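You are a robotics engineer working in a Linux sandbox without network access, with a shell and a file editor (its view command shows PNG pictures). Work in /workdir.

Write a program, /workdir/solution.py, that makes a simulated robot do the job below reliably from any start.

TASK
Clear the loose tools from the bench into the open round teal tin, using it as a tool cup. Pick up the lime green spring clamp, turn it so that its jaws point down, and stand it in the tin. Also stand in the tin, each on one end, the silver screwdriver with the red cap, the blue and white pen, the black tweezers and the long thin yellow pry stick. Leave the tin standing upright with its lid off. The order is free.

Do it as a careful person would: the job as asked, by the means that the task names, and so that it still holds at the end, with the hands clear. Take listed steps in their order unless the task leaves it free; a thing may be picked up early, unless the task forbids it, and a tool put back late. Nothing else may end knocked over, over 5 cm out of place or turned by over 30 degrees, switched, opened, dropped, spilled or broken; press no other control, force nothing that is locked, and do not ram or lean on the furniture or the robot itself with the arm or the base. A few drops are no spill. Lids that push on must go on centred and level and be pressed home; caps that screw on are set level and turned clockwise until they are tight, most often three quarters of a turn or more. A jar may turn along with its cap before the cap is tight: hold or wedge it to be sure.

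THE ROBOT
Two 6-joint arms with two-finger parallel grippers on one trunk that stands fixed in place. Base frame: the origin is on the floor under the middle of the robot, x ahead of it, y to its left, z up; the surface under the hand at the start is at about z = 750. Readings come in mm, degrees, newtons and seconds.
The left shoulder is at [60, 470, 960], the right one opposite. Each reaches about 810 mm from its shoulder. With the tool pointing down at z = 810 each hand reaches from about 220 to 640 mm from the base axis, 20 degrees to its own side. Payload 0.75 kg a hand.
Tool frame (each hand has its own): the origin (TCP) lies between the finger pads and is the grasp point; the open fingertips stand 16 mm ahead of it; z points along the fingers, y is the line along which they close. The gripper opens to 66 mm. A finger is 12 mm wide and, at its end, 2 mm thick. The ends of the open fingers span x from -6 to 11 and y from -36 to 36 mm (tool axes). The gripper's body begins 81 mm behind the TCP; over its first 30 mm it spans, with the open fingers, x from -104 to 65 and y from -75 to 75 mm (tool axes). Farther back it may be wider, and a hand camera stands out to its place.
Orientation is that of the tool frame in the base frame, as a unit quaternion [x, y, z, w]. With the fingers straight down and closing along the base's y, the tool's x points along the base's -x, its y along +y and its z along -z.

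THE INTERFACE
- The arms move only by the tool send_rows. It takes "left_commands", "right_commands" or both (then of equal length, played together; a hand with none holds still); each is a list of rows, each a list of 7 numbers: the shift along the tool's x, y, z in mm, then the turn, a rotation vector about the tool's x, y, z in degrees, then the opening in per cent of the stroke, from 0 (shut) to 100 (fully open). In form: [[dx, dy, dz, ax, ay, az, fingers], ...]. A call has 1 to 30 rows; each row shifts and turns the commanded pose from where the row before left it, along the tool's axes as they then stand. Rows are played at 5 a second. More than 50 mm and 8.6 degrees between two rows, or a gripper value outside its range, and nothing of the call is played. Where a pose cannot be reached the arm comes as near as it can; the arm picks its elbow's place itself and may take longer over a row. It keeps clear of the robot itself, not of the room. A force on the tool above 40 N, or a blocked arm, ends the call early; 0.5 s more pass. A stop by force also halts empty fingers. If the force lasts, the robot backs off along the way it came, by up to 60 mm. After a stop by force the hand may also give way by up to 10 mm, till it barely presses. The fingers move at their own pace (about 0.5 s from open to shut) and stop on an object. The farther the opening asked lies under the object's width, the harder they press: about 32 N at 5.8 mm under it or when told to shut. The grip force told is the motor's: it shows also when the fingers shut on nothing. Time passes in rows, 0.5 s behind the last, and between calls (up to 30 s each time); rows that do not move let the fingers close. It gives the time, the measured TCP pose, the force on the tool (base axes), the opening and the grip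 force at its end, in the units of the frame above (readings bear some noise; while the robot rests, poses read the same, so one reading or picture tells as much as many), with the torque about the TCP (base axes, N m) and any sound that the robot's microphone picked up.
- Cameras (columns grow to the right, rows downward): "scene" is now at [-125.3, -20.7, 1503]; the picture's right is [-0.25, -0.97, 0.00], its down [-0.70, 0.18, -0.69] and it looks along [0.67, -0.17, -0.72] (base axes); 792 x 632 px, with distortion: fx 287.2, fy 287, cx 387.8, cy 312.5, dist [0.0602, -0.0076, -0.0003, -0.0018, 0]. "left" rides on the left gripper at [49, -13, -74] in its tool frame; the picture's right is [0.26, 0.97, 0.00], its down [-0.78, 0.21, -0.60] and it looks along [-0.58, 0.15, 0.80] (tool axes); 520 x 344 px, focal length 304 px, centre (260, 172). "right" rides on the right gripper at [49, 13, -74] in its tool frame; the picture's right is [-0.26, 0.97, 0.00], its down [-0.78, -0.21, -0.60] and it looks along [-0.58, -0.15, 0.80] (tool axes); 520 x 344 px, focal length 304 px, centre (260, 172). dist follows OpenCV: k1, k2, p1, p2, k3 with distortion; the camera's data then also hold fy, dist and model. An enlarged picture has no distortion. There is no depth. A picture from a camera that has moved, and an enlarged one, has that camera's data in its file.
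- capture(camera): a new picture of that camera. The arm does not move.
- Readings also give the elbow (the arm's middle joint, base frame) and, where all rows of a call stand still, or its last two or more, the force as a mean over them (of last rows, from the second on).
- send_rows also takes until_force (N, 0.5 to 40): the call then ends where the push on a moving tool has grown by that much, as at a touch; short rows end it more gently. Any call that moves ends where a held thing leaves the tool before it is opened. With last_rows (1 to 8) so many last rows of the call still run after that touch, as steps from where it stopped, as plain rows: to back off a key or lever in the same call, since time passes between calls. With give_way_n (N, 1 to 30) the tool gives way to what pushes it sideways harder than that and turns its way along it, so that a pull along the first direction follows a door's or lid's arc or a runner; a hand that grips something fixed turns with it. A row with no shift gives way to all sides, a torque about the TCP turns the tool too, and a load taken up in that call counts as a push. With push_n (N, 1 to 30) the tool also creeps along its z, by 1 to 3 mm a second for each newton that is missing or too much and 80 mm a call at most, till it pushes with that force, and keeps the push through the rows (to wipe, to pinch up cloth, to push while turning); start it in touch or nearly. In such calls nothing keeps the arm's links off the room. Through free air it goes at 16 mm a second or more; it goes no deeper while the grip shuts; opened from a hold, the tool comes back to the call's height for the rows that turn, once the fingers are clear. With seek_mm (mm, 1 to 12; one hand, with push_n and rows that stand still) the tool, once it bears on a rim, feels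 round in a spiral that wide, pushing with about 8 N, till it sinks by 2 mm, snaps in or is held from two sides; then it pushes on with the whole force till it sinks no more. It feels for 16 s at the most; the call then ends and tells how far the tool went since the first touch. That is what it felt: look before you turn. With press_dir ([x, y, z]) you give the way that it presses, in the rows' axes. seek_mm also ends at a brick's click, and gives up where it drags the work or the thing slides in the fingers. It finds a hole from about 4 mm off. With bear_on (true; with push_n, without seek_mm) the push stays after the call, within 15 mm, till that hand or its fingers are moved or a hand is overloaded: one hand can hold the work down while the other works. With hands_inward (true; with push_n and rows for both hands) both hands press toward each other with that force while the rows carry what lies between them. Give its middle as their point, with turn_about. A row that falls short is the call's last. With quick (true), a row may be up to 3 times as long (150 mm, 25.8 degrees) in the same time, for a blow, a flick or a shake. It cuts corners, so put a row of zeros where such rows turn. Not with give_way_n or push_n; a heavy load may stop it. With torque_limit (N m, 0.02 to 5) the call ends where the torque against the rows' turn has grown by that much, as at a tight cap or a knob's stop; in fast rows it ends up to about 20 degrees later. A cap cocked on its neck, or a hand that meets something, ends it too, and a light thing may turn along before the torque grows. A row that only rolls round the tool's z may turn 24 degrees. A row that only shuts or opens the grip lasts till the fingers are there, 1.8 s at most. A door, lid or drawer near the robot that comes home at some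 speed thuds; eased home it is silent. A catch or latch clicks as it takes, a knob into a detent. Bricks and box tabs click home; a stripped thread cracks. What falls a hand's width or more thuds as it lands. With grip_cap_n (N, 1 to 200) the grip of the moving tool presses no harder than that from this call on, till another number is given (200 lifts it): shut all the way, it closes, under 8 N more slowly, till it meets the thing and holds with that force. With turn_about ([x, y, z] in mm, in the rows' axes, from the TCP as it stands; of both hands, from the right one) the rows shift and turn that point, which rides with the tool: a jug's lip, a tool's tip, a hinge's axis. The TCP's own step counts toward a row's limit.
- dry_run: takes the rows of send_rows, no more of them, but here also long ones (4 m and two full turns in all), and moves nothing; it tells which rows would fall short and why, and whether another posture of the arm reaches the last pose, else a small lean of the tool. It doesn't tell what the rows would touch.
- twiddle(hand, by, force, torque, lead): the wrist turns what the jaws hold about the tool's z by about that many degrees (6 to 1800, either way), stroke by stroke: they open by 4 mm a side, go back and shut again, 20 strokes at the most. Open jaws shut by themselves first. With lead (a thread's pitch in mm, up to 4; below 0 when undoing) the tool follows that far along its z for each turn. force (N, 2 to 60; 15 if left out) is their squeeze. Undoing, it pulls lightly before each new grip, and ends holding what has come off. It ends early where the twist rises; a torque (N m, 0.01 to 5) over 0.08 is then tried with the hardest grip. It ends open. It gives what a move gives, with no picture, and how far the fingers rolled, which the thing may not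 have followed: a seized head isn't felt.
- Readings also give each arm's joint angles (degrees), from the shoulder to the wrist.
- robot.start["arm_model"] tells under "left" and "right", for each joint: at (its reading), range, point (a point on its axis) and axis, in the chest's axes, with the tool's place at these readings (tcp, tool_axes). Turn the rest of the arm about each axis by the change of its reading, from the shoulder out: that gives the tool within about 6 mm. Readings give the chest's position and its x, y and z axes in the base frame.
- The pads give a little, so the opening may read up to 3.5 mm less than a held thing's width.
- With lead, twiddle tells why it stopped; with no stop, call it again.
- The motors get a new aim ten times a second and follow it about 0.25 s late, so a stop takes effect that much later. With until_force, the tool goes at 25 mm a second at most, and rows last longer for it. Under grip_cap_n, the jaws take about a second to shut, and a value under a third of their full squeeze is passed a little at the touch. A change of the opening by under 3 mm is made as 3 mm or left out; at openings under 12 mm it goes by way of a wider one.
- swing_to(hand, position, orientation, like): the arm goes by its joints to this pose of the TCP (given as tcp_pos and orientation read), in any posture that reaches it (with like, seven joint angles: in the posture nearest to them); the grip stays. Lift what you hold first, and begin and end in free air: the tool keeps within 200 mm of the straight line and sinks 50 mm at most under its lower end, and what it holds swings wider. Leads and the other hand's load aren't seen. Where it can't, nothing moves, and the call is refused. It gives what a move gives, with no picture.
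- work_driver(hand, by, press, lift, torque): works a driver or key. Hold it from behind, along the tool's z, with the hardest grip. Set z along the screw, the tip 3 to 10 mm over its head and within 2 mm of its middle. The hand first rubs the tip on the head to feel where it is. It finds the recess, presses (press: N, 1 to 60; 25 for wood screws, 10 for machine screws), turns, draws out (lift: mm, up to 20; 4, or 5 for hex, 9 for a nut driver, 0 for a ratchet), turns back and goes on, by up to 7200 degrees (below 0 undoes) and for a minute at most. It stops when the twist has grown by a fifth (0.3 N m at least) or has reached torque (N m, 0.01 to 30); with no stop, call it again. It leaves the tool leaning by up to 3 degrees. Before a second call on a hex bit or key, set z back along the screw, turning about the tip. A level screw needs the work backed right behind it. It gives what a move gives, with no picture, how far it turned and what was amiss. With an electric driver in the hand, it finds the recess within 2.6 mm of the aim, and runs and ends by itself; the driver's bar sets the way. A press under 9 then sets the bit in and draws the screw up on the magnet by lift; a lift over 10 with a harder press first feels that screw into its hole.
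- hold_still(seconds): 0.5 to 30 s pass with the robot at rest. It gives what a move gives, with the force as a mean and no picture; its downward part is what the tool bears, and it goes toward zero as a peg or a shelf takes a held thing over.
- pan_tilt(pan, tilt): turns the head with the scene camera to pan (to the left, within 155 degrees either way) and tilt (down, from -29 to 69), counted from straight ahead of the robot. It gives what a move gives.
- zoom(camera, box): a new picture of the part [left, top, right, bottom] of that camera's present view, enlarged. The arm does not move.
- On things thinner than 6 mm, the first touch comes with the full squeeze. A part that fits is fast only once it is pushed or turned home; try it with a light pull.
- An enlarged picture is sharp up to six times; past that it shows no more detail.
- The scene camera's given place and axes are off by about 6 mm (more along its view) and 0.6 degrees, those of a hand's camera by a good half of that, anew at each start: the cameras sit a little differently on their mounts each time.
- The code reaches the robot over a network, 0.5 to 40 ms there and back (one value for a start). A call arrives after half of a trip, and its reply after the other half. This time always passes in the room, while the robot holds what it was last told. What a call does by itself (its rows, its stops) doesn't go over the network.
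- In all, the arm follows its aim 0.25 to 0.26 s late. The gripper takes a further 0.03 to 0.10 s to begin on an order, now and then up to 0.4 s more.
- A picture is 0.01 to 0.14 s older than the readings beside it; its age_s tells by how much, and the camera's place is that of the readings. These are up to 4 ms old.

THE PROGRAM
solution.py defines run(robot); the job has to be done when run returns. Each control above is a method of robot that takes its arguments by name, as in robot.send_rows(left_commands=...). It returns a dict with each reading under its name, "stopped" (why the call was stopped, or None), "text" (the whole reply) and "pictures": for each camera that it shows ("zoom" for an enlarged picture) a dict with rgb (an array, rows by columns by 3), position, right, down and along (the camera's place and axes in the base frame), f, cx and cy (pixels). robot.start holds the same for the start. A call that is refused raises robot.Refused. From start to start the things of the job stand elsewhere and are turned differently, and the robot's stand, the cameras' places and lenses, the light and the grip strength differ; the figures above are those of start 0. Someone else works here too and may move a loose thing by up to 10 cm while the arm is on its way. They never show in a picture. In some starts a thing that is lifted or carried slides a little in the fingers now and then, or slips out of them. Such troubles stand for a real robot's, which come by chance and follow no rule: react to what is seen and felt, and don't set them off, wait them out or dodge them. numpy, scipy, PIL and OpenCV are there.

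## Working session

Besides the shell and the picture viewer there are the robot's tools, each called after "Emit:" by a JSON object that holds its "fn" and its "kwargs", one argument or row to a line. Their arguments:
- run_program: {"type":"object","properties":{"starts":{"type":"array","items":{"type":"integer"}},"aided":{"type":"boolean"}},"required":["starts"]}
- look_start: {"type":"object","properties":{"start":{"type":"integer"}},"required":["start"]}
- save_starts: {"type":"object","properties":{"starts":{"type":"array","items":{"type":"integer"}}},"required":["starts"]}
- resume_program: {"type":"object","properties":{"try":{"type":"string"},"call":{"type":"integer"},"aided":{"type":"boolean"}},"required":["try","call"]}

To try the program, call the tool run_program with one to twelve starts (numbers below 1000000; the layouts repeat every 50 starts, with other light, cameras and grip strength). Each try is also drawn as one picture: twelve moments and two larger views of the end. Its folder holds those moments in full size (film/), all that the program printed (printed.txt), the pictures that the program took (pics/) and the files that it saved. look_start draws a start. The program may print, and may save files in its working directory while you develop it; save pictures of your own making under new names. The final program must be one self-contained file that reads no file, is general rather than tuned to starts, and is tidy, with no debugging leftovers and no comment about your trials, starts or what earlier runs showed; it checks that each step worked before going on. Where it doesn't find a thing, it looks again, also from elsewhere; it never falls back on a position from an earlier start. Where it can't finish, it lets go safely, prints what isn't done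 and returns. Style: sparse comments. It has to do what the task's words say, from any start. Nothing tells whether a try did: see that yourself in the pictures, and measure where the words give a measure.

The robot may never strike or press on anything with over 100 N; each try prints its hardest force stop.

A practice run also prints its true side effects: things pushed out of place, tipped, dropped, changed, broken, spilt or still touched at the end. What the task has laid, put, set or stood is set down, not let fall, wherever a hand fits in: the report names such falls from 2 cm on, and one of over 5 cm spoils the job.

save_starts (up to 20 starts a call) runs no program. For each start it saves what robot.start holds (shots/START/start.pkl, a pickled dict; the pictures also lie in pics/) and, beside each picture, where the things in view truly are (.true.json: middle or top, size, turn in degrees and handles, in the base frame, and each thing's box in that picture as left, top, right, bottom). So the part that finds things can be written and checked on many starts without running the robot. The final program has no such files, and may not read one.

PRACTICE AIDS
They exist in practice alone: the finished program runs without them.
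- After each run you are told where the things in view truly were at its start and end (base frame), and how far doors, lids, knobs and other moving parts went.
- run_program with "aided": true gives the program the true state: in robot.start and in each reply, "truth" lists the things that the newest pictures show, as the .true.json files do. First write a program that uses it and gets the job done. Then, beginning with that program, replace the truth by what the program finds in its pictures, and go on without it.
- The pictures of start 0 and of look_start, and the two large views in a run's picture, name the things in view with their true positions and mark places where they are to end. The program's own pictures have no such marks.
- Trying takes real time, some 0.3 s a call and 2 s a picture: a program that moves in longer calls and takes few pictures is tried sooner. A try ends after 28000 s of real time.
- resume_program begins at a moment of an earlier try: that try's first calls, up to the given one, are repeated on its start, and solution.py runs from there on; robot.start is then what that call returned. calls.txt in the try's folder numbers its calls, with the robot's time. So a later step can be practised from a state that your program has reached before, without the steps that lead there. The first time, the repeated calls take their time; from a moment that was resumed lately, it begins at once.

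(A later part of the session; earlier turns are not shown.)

```bash
cd /workdir && ls && cmp solution.py final_042.py && wc -l src/*.py solution.py && cat src/plan.py
```

```text
__pycache__
build.sh
chk.py
ds.py
ed.py
ev.py
fe.py
fin.py
final_030.py
final_039.py
final_040.py
final_042.py
lay.py
lg.sh
log.txt
mont.py
mv.py
mv2.py
ok.py
ortho.py
pics
plat.py
runs
shots
show.py
solution.py
src
src_025
src_029
src_034
src_037
src_040
start0
sv.py
t1.py
t10.py
t11.py
t12.py
t13.py
t14.py
t15.py
t16.py
t17.py
t18.py
t19.py
t2.py
t20.py
t21.py
t22.py
t23.py
t24.py
t25.py
t26.py
t27.py
t28.py
t29.py
t3.py
t30.py
t31.py
t32.py
t33.py
t34.py
t35.py
t36.py
t37.py
t38.py
t39.py
t4.py
t40.py
t41.py
t5.py
t6.py
t7.py
t8.py
t9.py
tc.py
tplan.py
tplan2.py
trace.txt
tt.py
tv.py
v
    99 src/arm.py
   133 src/cam.py
    88 src/cam_old.py
   108 src/dbg.py
    21 src/exp.py
    31 src/inject.py
    13 src/inject2.py
   389 src/job.py
   129 src/kin.py
   425 src/plan.py
   366 src/plan_old.py
   171 src/proto.py
   356 src/see.py
    41 src/t1.py
    51 src/t2.py
  1531 solution.py
  3952 total


# ---------------------------------------------------------------- planning

# The head of a tool is its jaws or its point. "grips" gives, for head down (1) and tail down (-1), how far
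# above the lower end it is held. They go in by length and are held high, so that the hand stays above the rest.
# The screwdriver is held by its cap, which could otherwise hook over an opened finger.
TOOLS = {
    "clamp": dict(length=77, half_width=17, height=10, opening=52, grips={1: 70}, tilts=(17, 33)),
    "tweezers": dict(length=112, half_width=5, height=8, opening=30, grips={1: 92, -1: 86}, tilts=(12, 33)),
    "stick": dict(length=124, half_width=3, height=5, opening=26, grips={1: 107, -1: 104}, tilts=(12, 33)),
    "screwdriver": dict(length=128, half_width=5, height=9, opening=32, grips={1: 121}, tilts=(12, 33)),
    "pen": dict(length=136, half_width=5, height=10, opening=32, grips={1: 116, -1: 114}, tilts=(12, 33)),
}
CLAMP_ARM = ((0, 31, 77), (2.5, 4.5, 15))
HANDLE_SPREAD, HANDLE_SPLAY = 13.0, 13.0
AZIMUTHS = (45, 52, 60, 68, 76, 84)
CHART_CORNER, CHART_CELL, CHART_SIZE = np.array([190.0, -600.0, BENCH]), 6.0, (112, 216, 36)
EQUIPMENT_HEIGHT = 126
OUT_OF_REACH = 100.0


class Lying:
    """A tool flat on the bench: its middle and the direction from its tail to its head."""

    def __init__(self, name, middle, axis):
        self.name, self.spec = name, TOOLS[name]
        self.middle = np.array([middle[0], middle[1], BENCH + self.spec["height"] / 2])
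        self.axis = unit([axis[0], axis[1], 0.0])

    def gap(self, points):
        """Distance of points from the tool's outline, seen from above."""
        d = (points - self.middle)[..., :2]
        along = np.clip(d @ self.axis[:2], -self.spec["length"] / 2, self.spec["length"] / 2)
        return np.linalg.norm(d - along[..., None] * self.axis[:2], axis=-1) - self.spec["half_width"]

    def points(self):
        return self.middle + np.linspace(-0.5, 0.5, 9)[:, None] * self.spec["length"] * self.axis


class Upright:
    """A tool on its end: its foot, the direction up along it and, for the clamp, the direction across it."""

    def __init__(self, name, end, foot, rise, across=None):
        self.name, self.spec, self.end = name, TOOLS[name], end
        self.foot, self.rise, self.across = foot, unit(rise), across
        self.thickness = min(self.spec["half_width"], 5)

    def points(self):
        along = np.arange(2, self.spec["length"] + 1, 4.0)[:, None]
        line = self.foot + along * self.rise
        if self.name != "clamp":
            return line
        spread = np.interp(along, *CLAMP_ARM) * self.across
        return np.concatenate([line - spread, line, line + spread])


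def pillar_gap(points, centre, radius, top):
    side = np.linalg.norm(points[..., :2] - centre[:2], axis=-1) - radius
    above = points[..., 2] - top
    return np.where((side > 0) & (above > 0), np.hypot(side, above), np.maximum(side, above))


def chart_value(chart, points):
    cells = np.clip(np.rint((points - CHART_CORNER) / CHART_CELL).astype(int), 0, np.array(CHART_SIZE) - 1)
    return chart[tuple(np.moveaxis(cells, -1, 0)[:chart.ndim])]


class Bench:
    """What is known of the work area. Room is a chart of the distance from the edge of the free top,
    and headroom one of the distance from the equipment."""

    def __init__(self):
        self.tin = self.lid = self.bare = self.room = self.headroom = None
        self.lying, self.standing = {}, {}

    def contents(self, above=-np.inf):
        """Points along the tools in the tin, and the tools' half thickness there."""
        rows = [np.append(p, t.thickness) for t in self.standing.values() for p in t.points() if p[2] > above]
        rows = np.array(rows).reshape(-1, 4)
        return rows[:, :3], rows[:, 3]

    def top(self):
        return self.contents()[0][:, 2].max(initial=TIN_RIM)

    def gap(self, points, crowded=False):
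        """Distance of points from the robot's stand, the equipment and the tin.
        Crowded adds the room that the tools will take up when the tin is full."""
        x, z = points[..., 0], points[..., 2]
        gap = np.minimum(np.maximum(x - 200, z - 850), chart_value(self.headroom, points))
        gap = np.minimum(gap, pillar_gap(points, self.tin, TIN_RADIUS + 2, TIN_RIM))
        if crowded:
            fan = np.interp(z, (TIN_RIM, TIN_RIM + 45), (TIN_RADIUS, 56))
            gap = np.minimum(gap, pillar_gap(points, self.tin, fan, TIN_FLOOR + 125))
        return gap

    def flat_gap(self, points, but):
        """Distance, seen from above, from the lid and from the lying tools but one."""
        gaps = [t.gap(points) for name, t in self.lying.items() if name != but]
        if self.lid is not None:
            gaps.append(np.linalg.norm(points[..., :2] - self.lid[:2], axis=-1) - LID_RADIUS)
        return np.min(gaps, axis=0) if gaps else np.full(points.shape[:-1], np.inf)


def placed(points, p, R):
    return p[..., None, :] + points @ np.swapaxes(R, -1, -2)


def contents_gap(bench, p, R, opening):
    points, radius = bench.contents(above=TIN_RIM)
    if not len(points):
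        return np.full(p.shape[:-1], np.inf)
    return (box_gap(np.concatenate(hand_boxes(opening)), (points[::2] - p[..., None, :]) @ R) - radius[::2]).min(-1)


def hand_gap(bench, p, R, opening, crowded=False):
    fingers, body = (placed(box_points(boxes), p, R) for boxes in hand_boxes(opening))
    gap = np.minimum(bench.gap(fingers, crowded).min(-1), bench.gap(body, crowded).min(-1))
    gap = np.minimum(gap, contents_gap(bench, p, R, opening) - 6)
    return np.minimum(gap, body[..., 2].min(-1) - BENCH - 4)


class Grasp:
    """Tilt leans the fingers toward the end that will be the foot, roll leans them sideways, and skew is an angle
    to the tool that the closing fingers take up by turning it. Aside moves them over to one of the clamp's handles.
    Foot and toward are the held tool's foot and its direction toward the foot, in the tool frame."""

    def __init__(self, hand, name, end, reach, aside, tilt, roll=0, skew=0, opening=0, cost=0):
        self.hand, self.name, self.end, self.reach, self.aside = hand, name, end, reach, aside
        self.tilt, self.roll, self.skew, self.opening, self.cost = tilt, roll, skew, opening, cost
        self.toward, up = turn("y", -tilt) @ [1, 0, 0], turn("y", -tilt) @ [0, 0, -1]
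        lift = TOOLS[name]["height"] / 2 - tip_height(tilt, 0, 0)
        self.foot = FINGERTIP + lift * up + reach * self.toward

    def pose(self, tool):
        return grasp_pose(tool, self.end, self.reach, self.aside, self.tilt, self.roll, self.skew, self.opening)

    def laying_pose(self, tool):
        return grasp_pose(tool, self.end, self.reach, self.aside, self.tilt, 0, 0, 0)

    def load(self):
        return self.foot - np.linspace(0, 1, 7)[:, None] * TOOLS[self.name]["length"] * self.toward

    def hanging(self, p, R):
        return Upright(self.name, self.end, p + R @ self.foot, -R @ self.toward, R[:, 1])

    def upright(self, azimuth, lean):
        """Orientation that points the held tool down, its top leaning by the level vector lean."""
        level = aligning(self.toward, [1, 0, 0])
        return spin(np.cross(UP, lean)) @ turn("z", SIDE[self.hand] * azimuth) @ turn("y", 90) @ level


def tip_height(tilt, roll, opening):
    """Height of the middle between the fingertips when the lowest corner touches the bench."""
    return 6 * np.abs(np.sin(np.radians(tilt))) + (opening / 2 + 2) * np.abs(np.sin(np.radians(roll)))


def grasp_pose(tool, end, reach, aside, tilt, roll, skew, opening):
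    toward = np.expand_dims(end, -1) * tool.axis
    spot = tool.middle + np.expand_dims(tool.spec["length"] / 2 - reach, -1) * toward
    spot += np.expand_dims(aside, -1) * np.cross(UP, tool.axis)
    spot[..., 2] = BENCH + tip_height(tilt, roll, opening)
    yaw = bearing(toward) + skew - HANDLE_SPLAY * np.sign(aside)
    R = turn("z", yaw) @ turn("x", 180 + np.asarray(roll)) @ turn("y", tilt)
    return spot - R @ FINGERTIP, R


def strain(q):
    """Cost of a posture near the ends of the arm's reach."""
    return np.maximum(0, 45 - q[..., 2]) * 0.15 + np.maximum(0, 32 - q[..., 4]) * 0.25


def grasp_choices(name, final):
    """Rows of end, reach, aside, tilt, roll, skew, opening and cost.
    Final grasps suit the tin, the others only move the tool."""
    spec = TOOLS[name]
    length, opening = spec["length"], spec["opening"]
    if final:
        holds = [(end, reach, 0, opening, 0.4 * (end < 0)) for end, reach in spec["grips"].items()]
        tilts, usual, rolls = np.linspace(*spec["tilts"], 4), spec["tilts"][0] + 6, range(-12, 13, 6)
        skews = (-12, 0, 12) if name in ("clamp", "screwdriver") else range(-24, 25, 12)
    else:
        spots = [(part * length, 0, opening, 12 * abs(part - 0.5)**2) for part in (0.2, 0.35, 0.5, 0.65, 0.8)]
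        if name == "clamp":
            spots = [(34, 0, 40, 0), (69, HANDLE_SPREAD, 19, 2.5), (69, -HANDLE_SPREAD, 19, 2.5)]
        holds = [(end, s if end > 0 else length - s, *rest) for end in (1, -1) for s, *rest in spots]
        tilts, usual, rolls, skews = (-44, -36, -24, -12, 0, 12, 24, 33, 38), 0, range(-24, 25, 4), range(-42, 43, 14)
    return np.array([(end, reach, aside, tilt, roll, skew, min(width + 0.5 * abs(skew), 64), cost + 0.03 * abs(tilt - usual))
                     for end, reach, aside, width, cost in holds for tilt in tilts for roll in rolls for skew in skews
                     if not aside or abs(skew) < 15], float)


def best_grasps(bench, tool, hand, final, count, crowded=False, misses=0, spare=8):
    """The best grasp of each hold and tilt, in order of cost. After misses, awkward ones cost more and the choice varies."""
    choices = grasp_choices(tool.name, final)
    end, reach, aside, tilt, roll, skew, openings, cost = choices.T
    p, R = grasp_pose(tool, end, reach, aside, tilt, roll, skew, openings)
    q, above = ik(hand, p, R), ik(hand, p + 50 * UP, R)
    # Rolled, the upper finger may pass over the tool. Tilted backward, the camera sees it at a grazing angle.
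    perch = openings * np.sin(np.radians(roll)) / tool.spec["height"]
    awkward = 5 * perch**2 + 0.003 * roll**2 + 0.005 * np.minimum(0, tilt + 6)**2
    awkward += (0.006 if tool.name == "clamp" else 0.003) * skew**2
    kinds = np.unique(choices[:, :4], axis=0, return_inverse=True)[1].ravel()
    cost = cost + (1 + misses) * awkward + 5 * misses * RANDOM.random(len(kinds))[kinds] + strain(q)
    ok = np.flatnonzero(in_range(q, 3) & in_range(above, 2) & (awkward < 14))
    found, limit = {}, np.inf
    for i in ok[np.argsort(cost[ok])]:
        rival = min(limit, found[kinds[i]].cost) if kinds[i] in found else limit
        if cost[i] >= rival:
            continue
        gap = hand_gap(bench, p[i] + np.outer([0, 25, 50], UP), R[i], openings[i], crowded).min()
        tips = placed(box_points(hand_boxes(openings[i])[0]), p[i], R[i])
        room = bench.flat_gap(tips[tips[:, 2] < BENCH + 14], tool.name).min()
        total = cost[i] + 0.2 * max(0, 24 - gap) + 0.3 * max(0, 12 - room)
        if gap > spare and room > spare - 5 and total < rival:
            found[kinds[i]] = Grasp(hand, tool.name, *choices[i, :7], total)
            limit = sorted([g.cost for g in found.values()] + [np.inf] * count)[count - 1]
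    return sorted(found.values(), key=lambda g: g.cost)[:count]


def path_strain(q, margin=0.0):
    """Cost of the worst of the postures along the first axis."""
    beyond = overreach(q, margin)
    return (strain(q) + beyond + OUT_OF_REACH * (beyond > 0)).max(0)


def azimuth_costs(bench, grasp):
    """For each side from which the hand may come at the tin, how hard that is for the arm."""
    spots = bench.tin + np.array([[-15, 0, 3], [12, 0, 3], [0, 0, 70], [-10, 0, 150], [25, 0, 150]])
    R = np.array([grasp.upright(azimuth, np.array([12.0, 0, 0])) for azimuth in AZIMUTHS])
    return path_strain(ik(grasp.hand, spots[:, None] - R @ grasp.foot, R), 4) + 0.04 * np.abs(np.array(AZIMUTHS) - 64)


def free_lines(bench, name, blocked):
    """The clearest straight lines into the tin: their feet, leans, directions and costs."""
    floor = np.append(bench.tin[:2], TIN_FLOOR)
    radius = min(TOOLS[name]["half_width"], 4.5)
    leans = np.array([size * heading(way) for size in (5, 10, 15, 20) for way in range(-90, 91, 15)])
    steps = np.arange(-20, 21, 2.5)
    feet = np.array([(x, y, 0) for x in steps for y in steps if np.hypot(x, y) < TIN_BORE - radius - 3])
    foot, lean = np.repeat(feet, len(leans), 0), np.tile(leans, (len(feet), 1))
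    rise = spin(np.cross(UP, lean)) @ UP
    mouth = (foot + rise * (TIN_RIM - TIN_FLOOR) / rise[:, 2:])[:, :2]
    wall = TIN_BORE - radius - np.maximum(np.linalg.norm(foot, axis=1) - 2, np.linalg.norm(mouth, axis=1))
    cost = 1.2 * np.maximum(0, 7 - wall) + 5 * np.maximum(0, 4 - wall) + 0.06 * np.linalg.norm(foot - [-4, 0, 0], axis=1)
    cost += 0.012 * np.abs(bearing(lean)) + 0.1 * np.maximum(0, 10 - np.linalg.norm(lean, axis=1))
    for tool in bench.standing.values():
        points = tool.points()
        apart = np.linalg.norm(np.cross(points - (floor + foot)[:, None], rise[:, None]), axis=-1) - tool.thickness - radius
        apart = (apart + np.maximum(0, TIN_FLOOR + 10 - points[:, 2])).min(1)
        cost += (1.5 if tool.name == "clamp" else 0.6) * np.maximum(0, 7 - apart)
    for spot in blocked:
        cost += 0.8 * np.maximum(0, 10 - np.linalg.norm(np.cross(spot - floor - foot, rise), axis=-1))
    best = np.argsort(cost)[:300]
    return floor + foot[best], lean[best], rise[best], cost[best]


def clamp_lines(bench, away, blocked):
    """Lines straight down for the clamp, which is to lean flat on the far wall."""
    foot = np.append(bench.tin[:2], TIN_FLOOR) + np.array([3, -1, -5, 7])[:, None] * away
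    cost = np.arange(4.0) + sum(np.maximum(0, 8 - np.linalg.norm((spot - foot)[:, :2], axis=1)) for spot in blocked)
    return foot, np.tile(12 * away, (4, 1)), np.tile(UP, (4, 1)), cost


def way_in(bench, grasp, blocked):
    """A way into the tin for the held tool: its foot's place on the floor, the hand's orientation and the way up."""
    lines = None if grasp.name == "clamp" else free_lines(bench, grasp.name, blocked)
    lifts = np.linspace(0, bench.top() + 30 - TIN_FLOOR, 4)
    options = []
    for azimuth in AZIMUTHS:
        foot, lean, rise, cost = lines or clamp_lines(bench, heading(SIDE[grasp.hand] * azimuth), blocked)
        R = grasp.upright(azimuth, lean)
        p = foot - R @ grasp.foot
        gap = np.min([contents_gap(bench, p + lift * rise, R, 12) for lift in (3, 15, 30)], 0)
        gap = np.minimum(gap, chart_value(bench.headroom, placed(box_points(hand_boxes(40)[1]), p, R)).min(-1) - 8)
        total = cost + 0.4 * np.maximum(0, 8 - gap) + 0.04 * abs(azimuth - 64)
        total += path_strain(ik(grasp.hand, p + lifts[:, None, None] * rise, R))
        i = total.argmin()
        options.append((total[i], foot[i], R[i], rise[i]))
    return min(options, key=lambda option: option[0])[1:]


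def best_final(bench, tool, **options):
    grasps = [grasp for hand in SIDE for grasp in best_grasps(bench, tool, hand, True, 3, **options)]
    for grasp in grasps:
        grasp.cost += azimuth_costs(bench, grasp).min()
    return min((g for g in grasps if g.cost < OUT_OF_REACH), key=lambda g: g.cost, default=None)


def hemmed_in(bench, tool):
    """Whether the tool would be hard to get at with the tin full."""
    if np.linalg.norm(tool.middle - bench.tin) > 220:
        return False
    grasps = [g for hand in SIDE for g in best_grasps(bench, tool, hand, False, 1, crowded=True)]
    return min((g.cost for g in grasps), default=np.inf) > 7


def best_relay(bench, tool, crowded=False, **options):
    """The cost, a grasp, and a free place to lay the tool from which it can be taken to the tin."""
    spec = tool.spec
    xs, ys, angles = np.arange(280, 640, 20.0), np.arange(-320, 420, 25.0), np.arange(0, 360, 15.0)
    grid = np.stack(np.meshgrid(xs, ys, angles), -1).reshape(-1, 3)
    middles, axes = np.c_[grid[:, :2], np.full(len(grid), tool.middle[2])], heading(grid[:, 2])
    points = middles[:, None] + np.linspace(-0.5, 0.5, 7)[:, None] * spec["length"] * axes[:, None]
    room = np.minimum(bench.flat_gap(points, tool.name), pillar_gap(points, bench.tin, TIN_RADIUS + 15, TIN_RIM))
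    room = np.minimum(room, chart_value(bench.room, points)).min(-1) - spec["half_width"]
    free = room > 14
    spots = Lying(tool.name, tool.middle, tool.axis)
    spots.middle, spots.axis = middles[free], axes[free]
    layout = 0.08 * np.maximum(0, 40 - room[free]) + 0.003 * np.linalg.norm(spots.middle - tool.middle, axis=1)

    def cost_of(grasp, crowded):
        p, R = grasp.laying_pose(spots)
        q = ik(grasp.hand, p, R)
        cost = np.where(in_range(q, 7) & in_range(ik(grasp.hand, p + 50 * UP, R), 5), strain(q - [0, 0, 8, 0, 0, 0]), np.inf)
        ok = np.isfinite(cost)
        gap = np.minimum(*(hand_gap(bench, p[ok] + lift * UP, R[ok], spec["opening"], crowded) for lift in (0, 45)))
        cost[ok] += np.where(gap > 16, 0.15 * np.maximum(0, 36 - gap), np.inf)
        return cost

    onward = np.full(len(layout), np.inf)
    for hand in SIDE:
        for end, reach in spec["grips"].items():
            grasp = Grasp(hand, tool.name, end, reach, 0, spec["tilts"][0] + 4)
            at_tin = azimuth_costs(bench, grasp).min()
            if at_tin < OUT_OF_REACH:
                onward = np.minimum(onward, at_tin + 0.4 * (end < 0) + cost_of(grasp, crowded))
    # A place that both hands can reach will also do, at the price of a second move.
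    second_move = 3 + 0.02 * np.linalg.norm(spots.middle[:, :2] - [380, 0], axis=1)
    onward = np.minimum(onward, onward.min(initial=np.inf) + second_move)
    best = (np.inf, None, None)
    for grasp in [grasp for hand in SIDE for grasp in best_grasps(bench, tool, hand, False, 8, **options)]:
        total = grasp.cost + layout + onward + cost_of(grasp, False)
        if len(total) and total.min() < best[0]:
            i = total.argmin()
            best = (total[i], grasp, Lying(tool.name, spots.middle[i], spots.axis[i]))
    return best


def arm_balls(hand, q):
    """Centres and radii of balls that cover the forearm and the hand."""
    elbow, wrist, p, R = arm_frames(hand, q)
    forearm = elbow[..., None, :] + np.linspace(0, 1, 7)[:, None] * (wrist - elbow)[..., None, :]
    parts = np.array([[0, 0, 0, 38], [0, 0, -45, 55], [0, 0, -96, 78], [-75, 0, -115, 42], [0, 0, -150, 50]], float)
    return np.concatenate([forearm, placed(parts[:, :3], p, R)], -2), np.concatenate([np.full(7, 45.0), parts[:, 3]])


def path_gap(bench, hand, path, opening, load, other):
    """How clear each posture is; other gives the balls of the other arm."""
    p, R = fk(hand, path)
    centres, radii = arm_balls(hand, path)
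    tips = placed(box_points(hand_boxes(opening)[0][:1]), p, R)
    gap = np.minimum(hand_gap(bench, p, R, opening), bench.gap(centres[:, 2:7]).min(-1) - 35)
    gap = np.minimum(gap, tips[..., 2].min(-1) - BENCH - 8)
    gap = np.minimum(gap, (np.linalg.norm(centres[:, :, None] - other[0], axis=-1) - radii[:, None] - other[1]).min((1, 2)))
    if load is not None:
        held = placed(load, p, R)
        gap = np.minimum(gap, np.minimum(bench.gap(held), held[..., 2] - BENCH - 12).min(-1))
        points, _ = bench.contents(above=TIN_RIM)
        if len(points):
            gap = np.minimum(gap, np.linalg.norm(held[:, :, None] - points, axis=-1).min((1, 2)) - 12)
    return gap


def joint_path(hand, stops):
    """Joint angles through the given stops, in steps that fit a row."""
    path = []
    for a, b in zip(stops, stops[1:]):
        p, R = fk(hand, a + np.linspace(0, 1, 41)[:, None] * (b - a))
        turns = np.linalg.norm(spin_of(np.swapaxes(R[:-1], 1, 2) @ R[1:]), axis=1)
        size = np.maximum(np.linalg.norm(np.diff(p, axis=0), axis=1) / 30, turns / 6.5).max()
        n = int(np.ceil(max(40 * size, np.abs(b - a).max() / 7, 1)))
        path += list(a + np.linspace(0, 1, n + 1)[1:, None] * (b - a))


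def raised(hand, q, rise):
    """The posture q with the hand higher, and drawn in as far as that needs."""
    p, R = fk(hand, q)
    inward = unit((SHOULDER[hand] - p) * [1, 1, 0])
    for back in (0, 20, 50, 90):
        higher = ik(hand, p + rise * UP + back * inward, R)
        if in_range(higher) and np.abs(higher - q).max() < 80:
            return higher
    return q - [0, rise / 9, 0, 0, 0, 0]


def route(bench, hand, start, goal, opening, load, other):
    """The lowest way from start to goal that keeps clear; failing that, the clearest."""
    ends = path_gap(bench, hand, np.array([start, goal]), opening, load, other)
    enough = min(30, ends.min() - 2)
    best = (-np.inf, None)
    rises = (0, 40, 80, 130, 190)
    for first, last in sorted(((a, b) for a in rises for b in rises), key=lambda r: max(r) + 0.3 * min(r)):
        stops = [start] + [raised(hand, q, rise) for q, rise in ((start, first), (goal, last)) if rise] + [goal]
        path = joint_path(hand, stops)
        gap = path_gap(bench, hand, path, opening, load, other)
        # Away from its ends a way must be well clear, however tight the ends are.
        p = fk(hand, path)[0]
        away = np.minimum(np.linalg.norm(p - p[0], axis=1), np.linalg.norm(p - p[-1], axis=1))
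        spare = (gap - np.minimum(30, enough + 0.2 * away)).min()
        if spare >= 0:
            return path
        if spare > best[0]:
            best = (spare, path)
    return best[1]


def watch_posture(bench, hand, target):
    """A posture in which the free hand's camera sees the target from the side, between its open fingers."""
    offset = np.array([49.0, 13 * SIDE[hand], -74.0])
    sight = unit(FINGERTIP + [-6, 0, 0] - offset)
    best = (np.inf, None)
    for azimuth in (35, 45, 55, 65, 75, 85):
        for dip in (22, 30, 38):
            for distance in (260, 290, 330, 380):
                look = turn("z", SIDE[hand] * azimuth) @ turn("y", dip) @ [1, 0, 0]
                R = turn("z", SIDE[hand] * azimuth) @ turn("y", 90 + dip + 30)
                R = aligning(R @ sight, look) @ R
                p = target - distance * look - R @ offset
                q = ik(hand, p, R)
                cost = strain(q) + 0.05 * abs(azimuth - 80) + 0.02 * distance + 0.08 * abs(dip - 38)
                if cost < best[0] and in_range(q, 3) and hand_gap(bench, p, R, 66, True) > 25:
                    best = (cost, q)
    return best[1]
```

```bash
cd /workdir && cat src/job.py
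```

```text
# ---------------------------------------------------------------- the job

class Setback(Exception):
    """A step did not work out; the job goes on from a fresh look at the bench."""


class Rethink(Exception):
    """What the hand has seen calls for a new plan."""


class Job:
    def __init__(self, robot):
        self.robot, self.bench = robot, Bench()
        self.arms = {hand: Arm(robot, hand) for hand in SIDE}
        self.scene, self.scene_shift, self.shifts = None, np.zeros(3), []
        self.casts = {camera: [] for camera in ("scene", *SIDE)}
        self.misaim = {hand: np.zeros(3) for hand in SIDE}
        self.misses = dict.fromkeys(TOOLS, 0)
        self.unseen, self.lost = set(), set()
        self.taken = None

    def other(self, arm):
        return self.arms["left" if arm.hand == "right" else "right"]

    def travel(self, arm, q, grasp=None):
        """Takes the arm to a posture, with the tool of that grasp or else with open fingers."""
        other = self.other(arm)
        for _ in range(3):
            width, load = (arm.width, grasp.load()) if grasp else (66, None)
            path = route(self.bench, arm.hand, arm.q, q, width, load, arm_balls(other.hand, other.q))
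            arrived = arm.follow(path, None if grasp else 66)
            if grasp:
                self.check_hold(arm)
            if arrived:
                return
            arm.line(arm.p + 40 * UP, fresh=True)
        raise Setback("the arm is hindered")

    def park(self, arm):
        if np.abs(arm.q - PARK).max() > 5:
            self.travel(arm, PARK)
            arm.resync()

    def check_hold(self, arm):
        """A tool lost over the tin is taken to be in it, until it is seen elsewhere."""
        if arm.width < 1.0:
            tool, self.taken = self.taken[0].hanging(arm.p, arm.R), None
            if np.linalg.norm((tool.foot - self.bench.tin)[:2]) < TIN_RADIUS:
                tool.foot[2] = TIN_FLOOR
                self.bench.standing[tool.name] = tool
                self.unseen.add(tool.name)
                self.lost.add(tool.name)
            raise Setback("it is not in the fingers")

    def photo(self, arm):
        view = View(self.robot.capture(camera=arm.hand)["pictures"][arm.hand], self.casts[arm.hand])
        view.hide_fingers(arm)
        return view

    def look_ahead(self):
        """The head camera's error is taken to be the mean of the shifts at which the hands have found the tools."""
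        self.scene_shift = sum(self.shifts, np.zeros(3)) / (len(self.shifts) + 0.2)
        self.scene = View(self.robot.capture(camera="scene")["pictures"]["scene"], self.casts["scene"], self.scene_shift)

    def zoom(self, centre, half):
        uv = self.scene.project(box_corners(np.asarray(centre, float), np.asarray(half, float)))
        low, high = uv.min(0), uv.max(0)
        size = np.clip(max((high - low) / self.scene.size), 1 / 7, 1) * self.scene.size
        corner = np.clip((low + high - size) / 2, 0, self.scene.size - size)
        reply = self.robot.zoom(camera="scene", box=[int(v) for v in (*corner, *(corner + size))])
        return View(reply["pictures"]["zoom"], self.casts["scene"], self.scene_shift)

    def further_views(self):
        """Pictures of the outskirts of the work area, then from the hands, which see behind things."""
        for x, y in ((620, -420), (680, 60), (620, 520), (380, -480), (380, 560)):
            yield self.zoom((x, y, BENCH), (190, 250, 0))
        if self.bench.room is None:
            return
        for hand, y in (("right", -300), ("right", -100), ("left", 100), ("left", 350)):
            arm = self.arms[hand]
            outward = unit([480, y, 0] - SHOULDER[hand] * [1, 1, 0])
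            R = turn("z", bearing(outward) + 180) @ turn("x", 180) @ turn("y", 8)
            self.travel(arm, ik(hand, np.array([480, y, BENCH + 220]) - 60 * outward, R))
            view = self.photo(arm)
            self.park(arm)
            yield view

    def move_tin(self, place):
        for tool in self.bench.standing.values():
            tool.foot = tool.foot + place - self.bench.tin
        self.bench.tin = place

    def find_tin(self, views):
        """Seeks the tin in all of each view; where it was last seen, a weaker match will do."""
        last = self.bench.tin
        fits = [tin_near([view], spots_of(view, "teal", TIN_RIM, 30000)) for view in views]
        if last is not None:
            fits += [tin_near([view], last[None]) for view in views]
        fits = [(place, value) for place, value in fits
                if value > 0.36 or value > 0.2 and last is not None and np.linalg.norm(place - last) < 15]
        if fits:
            self.move_tin(max(fits, key=lambda fit: fit[1])[0])
        return bool(fits)

    def find_tools(self, views):
        """Seeks all the tools on the bench; looks further while one is in doubt, or seen neither there nor in the tin."""
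        bench = self.bench
        best = {name: 0.55 if name in bench.standing and name not in self.unseen else 0.42 for name in TOOLS}
        for count, view in enumerate(itertools.chain(views, self.further_views()), 1):
            hide_tin(bench, view)
            # Tools lie in the open or in front of it; each one found widens the open area.
            free = ndimage.maximum_filter(bench.room, (25, 13), origin=(-6, 0)) > 20
            for name in best:
                tool, value = lying_anywhere(view, name, lambda p: chart_value(free, p))
                if value > best[name]:
                    best[name], bench.lying[name] = value, tool
                    bench.standing.pop(name, None)
            if count >= len(views):
                in_tin = set(bench.standing) - self.unseen
                best = {name: value for name, value in best.items() if value < 0.55 and name not in in_tin}
                draw_charts(bench, self.scene)
                if not best:
                    break

    def survey(self):
        bench = self.bench
        self.look_ahead()
        views = [self.zoom((480, y, BENCH), (205, 260, 0)) for y in (-170, 280)]
        if not (self.find_tin(views) or any(self.find_tin([view]) for view in self.further_views())):
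            return False
        for view in views:
            hide_tin(bench, view)
        lid, value = max(map(find_lid, views), key=lambda f: f[1])
        bench.lid, bench.lying = lid if value > 0.6 else None, {}
        draw_charts(bench, self.scene)
        self.find_tools(views)
        return True

    def pick(self, grasp, tool):
        arm = self.arms[grasp.hand]
        p, R = grasp.pose(tool)
        self.travel(arm, ik(arm.hand, p + 50 * UP, R))
        seen, value = lying_near([self.photo(arm)], tool, 16, 6)
        shift = grasp.pose(seen)[0] - p
        if value < 0.05 or np.linalg.norm(shift) > 45 or seen.axis @ tool.axis < 0.95:
            raise Setback("it is not where it was")
        self.shifts.append(self.scene_shift + shift)
        if len(self.shifts) == 1 and np.linalg.norm(shift) > 12:
            raise Rethink
        for _ in range(3):
            p, R = grasp.pose(seen)
            if not in_range(ik(arm.hand, p, R) - [0, 0, 4, 0, 0, 0]):
                raise Setback("it is out of reach that way")
            arm.line(p + 24 * UP, R, step=10, opening=grasp.opening)
            arm.line(p + 16 * UP, R, step=5)
            seen, value = lying_near([self.photo(arm)], seen, 5, 2.5)
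            p = grasp.pose(seen)[0]
            astray = np.linalg.norm((p - arm.p)[:2])
            if value < 0.11 or astray < 4:
                break
        if value < 0.11 or astray > 9:
            raise Setback("the hand is not over it")
        # Closing in two stages centres the tool, and lets the fingertips settle on the bench beside it.
        arm.feel(p - 18 * UP)
        light_touch = arm.lag() - 3
        arm.grip(arm.opening, 1, rise=3)
        arm.grip(max(14, grasp.opening - 0.5 * abs(grasp.skew) - 14), 2)
        arm.feel(p - 18 * UP)
        arm.grip(arm.opening, 1, rise=np.clip(arm.lag() - light_touch, 3, 8))
        arm.grip(0, 5)
        self.taken = (grasp, arm.p, arm.R)
        arm.line(arm.p + 50 * UP, step=10, fresh=True)
        self.check_hold(arm)

    def lay(self, grasp, p, R):
        arm = self.arms[grasp.hand]
        self.travel(arm, ik(arm.hand, p + 45 * UP, R), grasp)
        arm.line(p + 12 * UP, R, step=10)
        arm.feel(p - 14 * UP)
        arm.grip(0, 2, rise=12)
        arm.grip(max(grasp.opening - 0.5 * abs(grasp.skew), arm.width + 16), 3)
        self.taken = None
        arm.line(arm.p + 50 * UP, step=12, fresh=True)

    def relay(self, grasp, tool, spot):
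        self.pick(grasp, tool)
        self.lay(grasp, *grasp.laying_pose(spot))

    def tin_zoom(self, tin):
        return self.zoom(tin + [10, 0, 135], (45, 60, 135))

    def watch(self, arm):
        """Looks at the tin and its contents with the head and with the free hand; returns both views."""
        bench = self.bench
        spot = bench.tin
        scene = self.tin_zoom(spot)
        if not self.find_tin([scene]):
            if not self.find_tin([self.zoom(spot + [0, 0, 30], (150, 150, 30))]):
                raise Setback("the tin is not in sight")
        if np.linalg.norm(bench.tin - spot) > 20:
            return None
        target = bench.tin + [0, 0, 92]
        for _ in range(3):
            q = watch_posture(bench, arm.hand, target + self.misaim[arm.hand])
            if q is None:
                break
            if np.abs(q - arm.q).max() > 3:
                self.travel(arm, q)
            side = self.photo(arm)
            position, axes = side.position, side.axes
            if align_on_tin(side, bench.tin) < 0.35:
                self.misaim[arm.hand] = RANDOM.normal(size=3) * 20
                continue
            misaim = position + axes @ side.axes.T @ (target - side.position) - target
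            change, self.misaim[arm.hand] = misaim - self.misaim[arm.hand], misaim
            if np.linalg.norm(np.cross(change, unit(target - position))) < 25:
                self.check_contents([scene, side])
                return [scene, side], spot
        raise Setback("the free hand does not see the tin")

    def check_contents(self, views):
        for name, tool in self.bench.standing.items():
            seen, value = standing_near(views, tool, self.bench.tin, 8)
            self.unseen.discard(name)
            if value > SEEN_IN_TIN[name] + 0.12 * (name in self.lost):
                self.bench.standing[name] = seen
            else:
                self.unseen.add(name)

    def look_in_again(self):
        """Looks into the tin with each hand in turn, while a tool has not been seen there."""
        for arm in self.arms.values():
            doubtful = self.unseen & set(self.bench.standing)
            if doubtful:
                self.watch(arm)
                self.unseen &= doubtful
                self.park(arm)

    def waiting_pose(self, grasp):
        """The held tool upright beside the tin, higher than all that is in it."""
        azimuth = AZIMUTHS[azimuth_costs(self.bench, grasp).argmin()]
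        R = grasp.upright(azimuth, np.array([10.0, 0, 0]))
        foot = self.bench.tin * [1, 1, 0] - 75 * heading(SIDE[grasp.hand] * azimuth) + (self.bench.top() + 32) * UP
        return ik(grasp.hand, foot - R @ grasp.foot, R)

    def measure_hold(self, grasp, earlier, spot, off, askew):
        """Corrects the grasp's idea of where the tool hangs, from both cameras."""
        arm = self.arms[grasp.hand]
        self.check_hold(arm)
        views = [view.since(old, spot) for view, old in zip([self.tin_zoom(spot), self.photo(self.other(arm))], earlier)]
        tin, value = tin_near(views, self.bench.tin[None])
        if value < 0.25 or np.linalg.norm(tin - self.bench.tin) > 5:
            return False
        thought = grasp.hanging(arm.p, arm.R)
        for wider in (1, 2.5):
            tool, value = held_near(views, thought, grasp.reach, self.bench.tin, wider * off, wider * askew)
            if value > (0.12 if tool.name == "screwdriver" else 0.2):
                grasp.foot, grasp.toward = arm.R.T @ (tool.foot - arm.p), -arm.R.T @ tool.rise
                return True
        return False

    def lower_in(self, grasp, earlier, spot, blocked):
        """One try at the floor of the tin; returns whether the tool's foot got there."""
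        arm, bench = self.arms[grasp.hand], self.bench
        high = bench.top() + 30

        def foot():
            return arm.p + arm.R @ grasp.foot

        def on_line():
            return np.linalg.norm(np.cross(foot() - floor, rise)) < 11

        def hold_at(z, step):
            arm.line(floor + rise * (z - TIN_FLOOR) / rise[2] - R @ grasp.foot, R, step)

        floor, R, rise = way_in(bench, grasp, blocked)
        hold_at(high, 20)
        if not self.measure_hold(grasp, earlier, spot, 12, 5):
            return False
        floor, R, rise = way_in(bench, grasp, blocked)
        hold_at(high - 3, 12)
        hold_at(TIN_RIM + 24, 10)
        if self.measure_hold(grasp, earlier, spot, 3, 2):
            hold_at(foot()[2] - 3, 8)
            if on_line():
                # The clamp is so short that the fingers would reach the rim if it were pressed to the floor.
                arm.feel(floor + (9 if grasp.name == "clamp" else -13) * rise, rise, grasp.foot, 3.0)
                self.check_hold(arm)
            if on_line() and foot()[2] < TIN_FLOOR + min(10 + 2 * len(blocked), 16):
                return True
            blocked.append(foot() if on_line() else floor)
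        arm.line(arm.p + rise * (high - foot()[2]) / rise[2], step=10, fresh=True)
        return False

    def stand(self, grasp, tool):
        arm, bench = self.arms[grasp.hand], self.bench
        self.pick(grasp, tool)
        blocked = []
        for _ in range(10):
            self.travel(arm, self.waiting_pose(grasp), grasp)
            watched = self.watch(self.other(arm))
            if watched and self.lower_in(grasp, *watched, blocked):
                break
        else:
            raise Setback("no way into the tin was found")
        bench.standing[tool.name] = grasp.hanging(arm.p, arm.R)
        del bench.lying[tool.name]
        self.lost.discard(tool.name)
        arm.grip(0, 2, rise=10)
        arm.grip(40 if tool.name == "clamp" else arm.width + 18, 4)
        self.taken = None
        # A rising finger could lift the screwdriver out again by its cap.
        back = 45 * unit(arm.R[:, 2] * [-1, -1, 0]) if tool.name == "screwdriver" else 25 * UP - 30 * arm.R[:, 2]
        arm.line(arm.p + back, step=8, fresh=True)
        arm.line(arm.p - 45 * arm.R[:, 2] + 30 * UP)
        self.watch(self.other(arm))

    def next_step(self, name):
        """Stands the tool in the tin, or else moves it, or one that a fuller tin would hem in, to a better place."""
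        bench, tool, misses = self.bench, self.bench.lying[name], self.misses[name]
        for later in bench.lying.values():
            if name != "clamp" and later is not tool and not self.misses[later.name] and hemmed_in(bench, later):
                cost, grasp, spot = best_relay(bench, later, True)
                if grasp:
                    return later.name, lambda: self.relay(grasp, later, spot)
        for spare in (8, 1, -7):
            final = best_final(bench, tool, misses=misses, spare=spare)
            easy = final and final.cost < 3.5
            cost, grasp, spot = (np.inf, None, None) if easy else best_relay(bench, tool, misses=misses, spare=spare)
            if final and final.cost < cost + 2:
                return name, lambda: self.stand(final, tool)
            if grasp:
                return name, lambda: self.relay(grasp, tool, spot)
        return name, None

    def clear_hands(self):
        """Lays a tool still in hand back where it was taken, and parks both arms."""
        if self.taken:
            self.park(self.other(self.arms[self.taken[0].hand]))
            with contextlib.suppress(Setback):
                self.lay(*self.taken)
        for arm in sorted(self.arms.values(), key=lambda a: -SIDE[a.hand] * a.p[1]):
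            if arm.p[2] < BENCH + 40:
                arm.line(arm.p + 40 * UP, step=10, fresh=True)
            self.park(arm)

    def run(self):
        for arm in self.arms.values():
            arm.follow(joint_path(arm.hand, [arm.q, PARK]), 66)
        self.robot.pan_tilt(pan=5, tilt=50)
        for _ in range(30):
            if not self.survey():
                print("The tin is not to be seen standing on the bench.")
                break
            to_do = [name for name in TOOLS if name in self.bench.lying and self.misses[name] < 6]
            if not to_do:
                self.look_in_again()
                break
            name, step = self.next_step(min(to_do, key=lambda n: self.misses[n] // 3))
            try:
                if step is None:
                    raise Setback("no hand can get at it")
                step()
            except Rethink:
                self.misses = dict.fromkeys(TOOLS, 0)
            except Setback as setback:
                self.misses[name] += 1
                print(f"{name}: {setback}")
            self.clear_hands()

    def report(self):
        for name in TOOLS:
            if name not in self.bench.standing:
                print(f"Not done: standing the {name} in the tin.")
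            elif name in self.unseen:
                print(f"In doubt: the last look did not confirm that the {name} stands in the tin.")


def run(robot):
    job = Job(robot)
    try:
        job.run()
    except (Setback, robot.Refused) as trouble:
        print(f"Stopped: {trouble}")
        with contextlib.suppress(Setback, robot.Refused):
            job.clear_hands()
    job.report()
```

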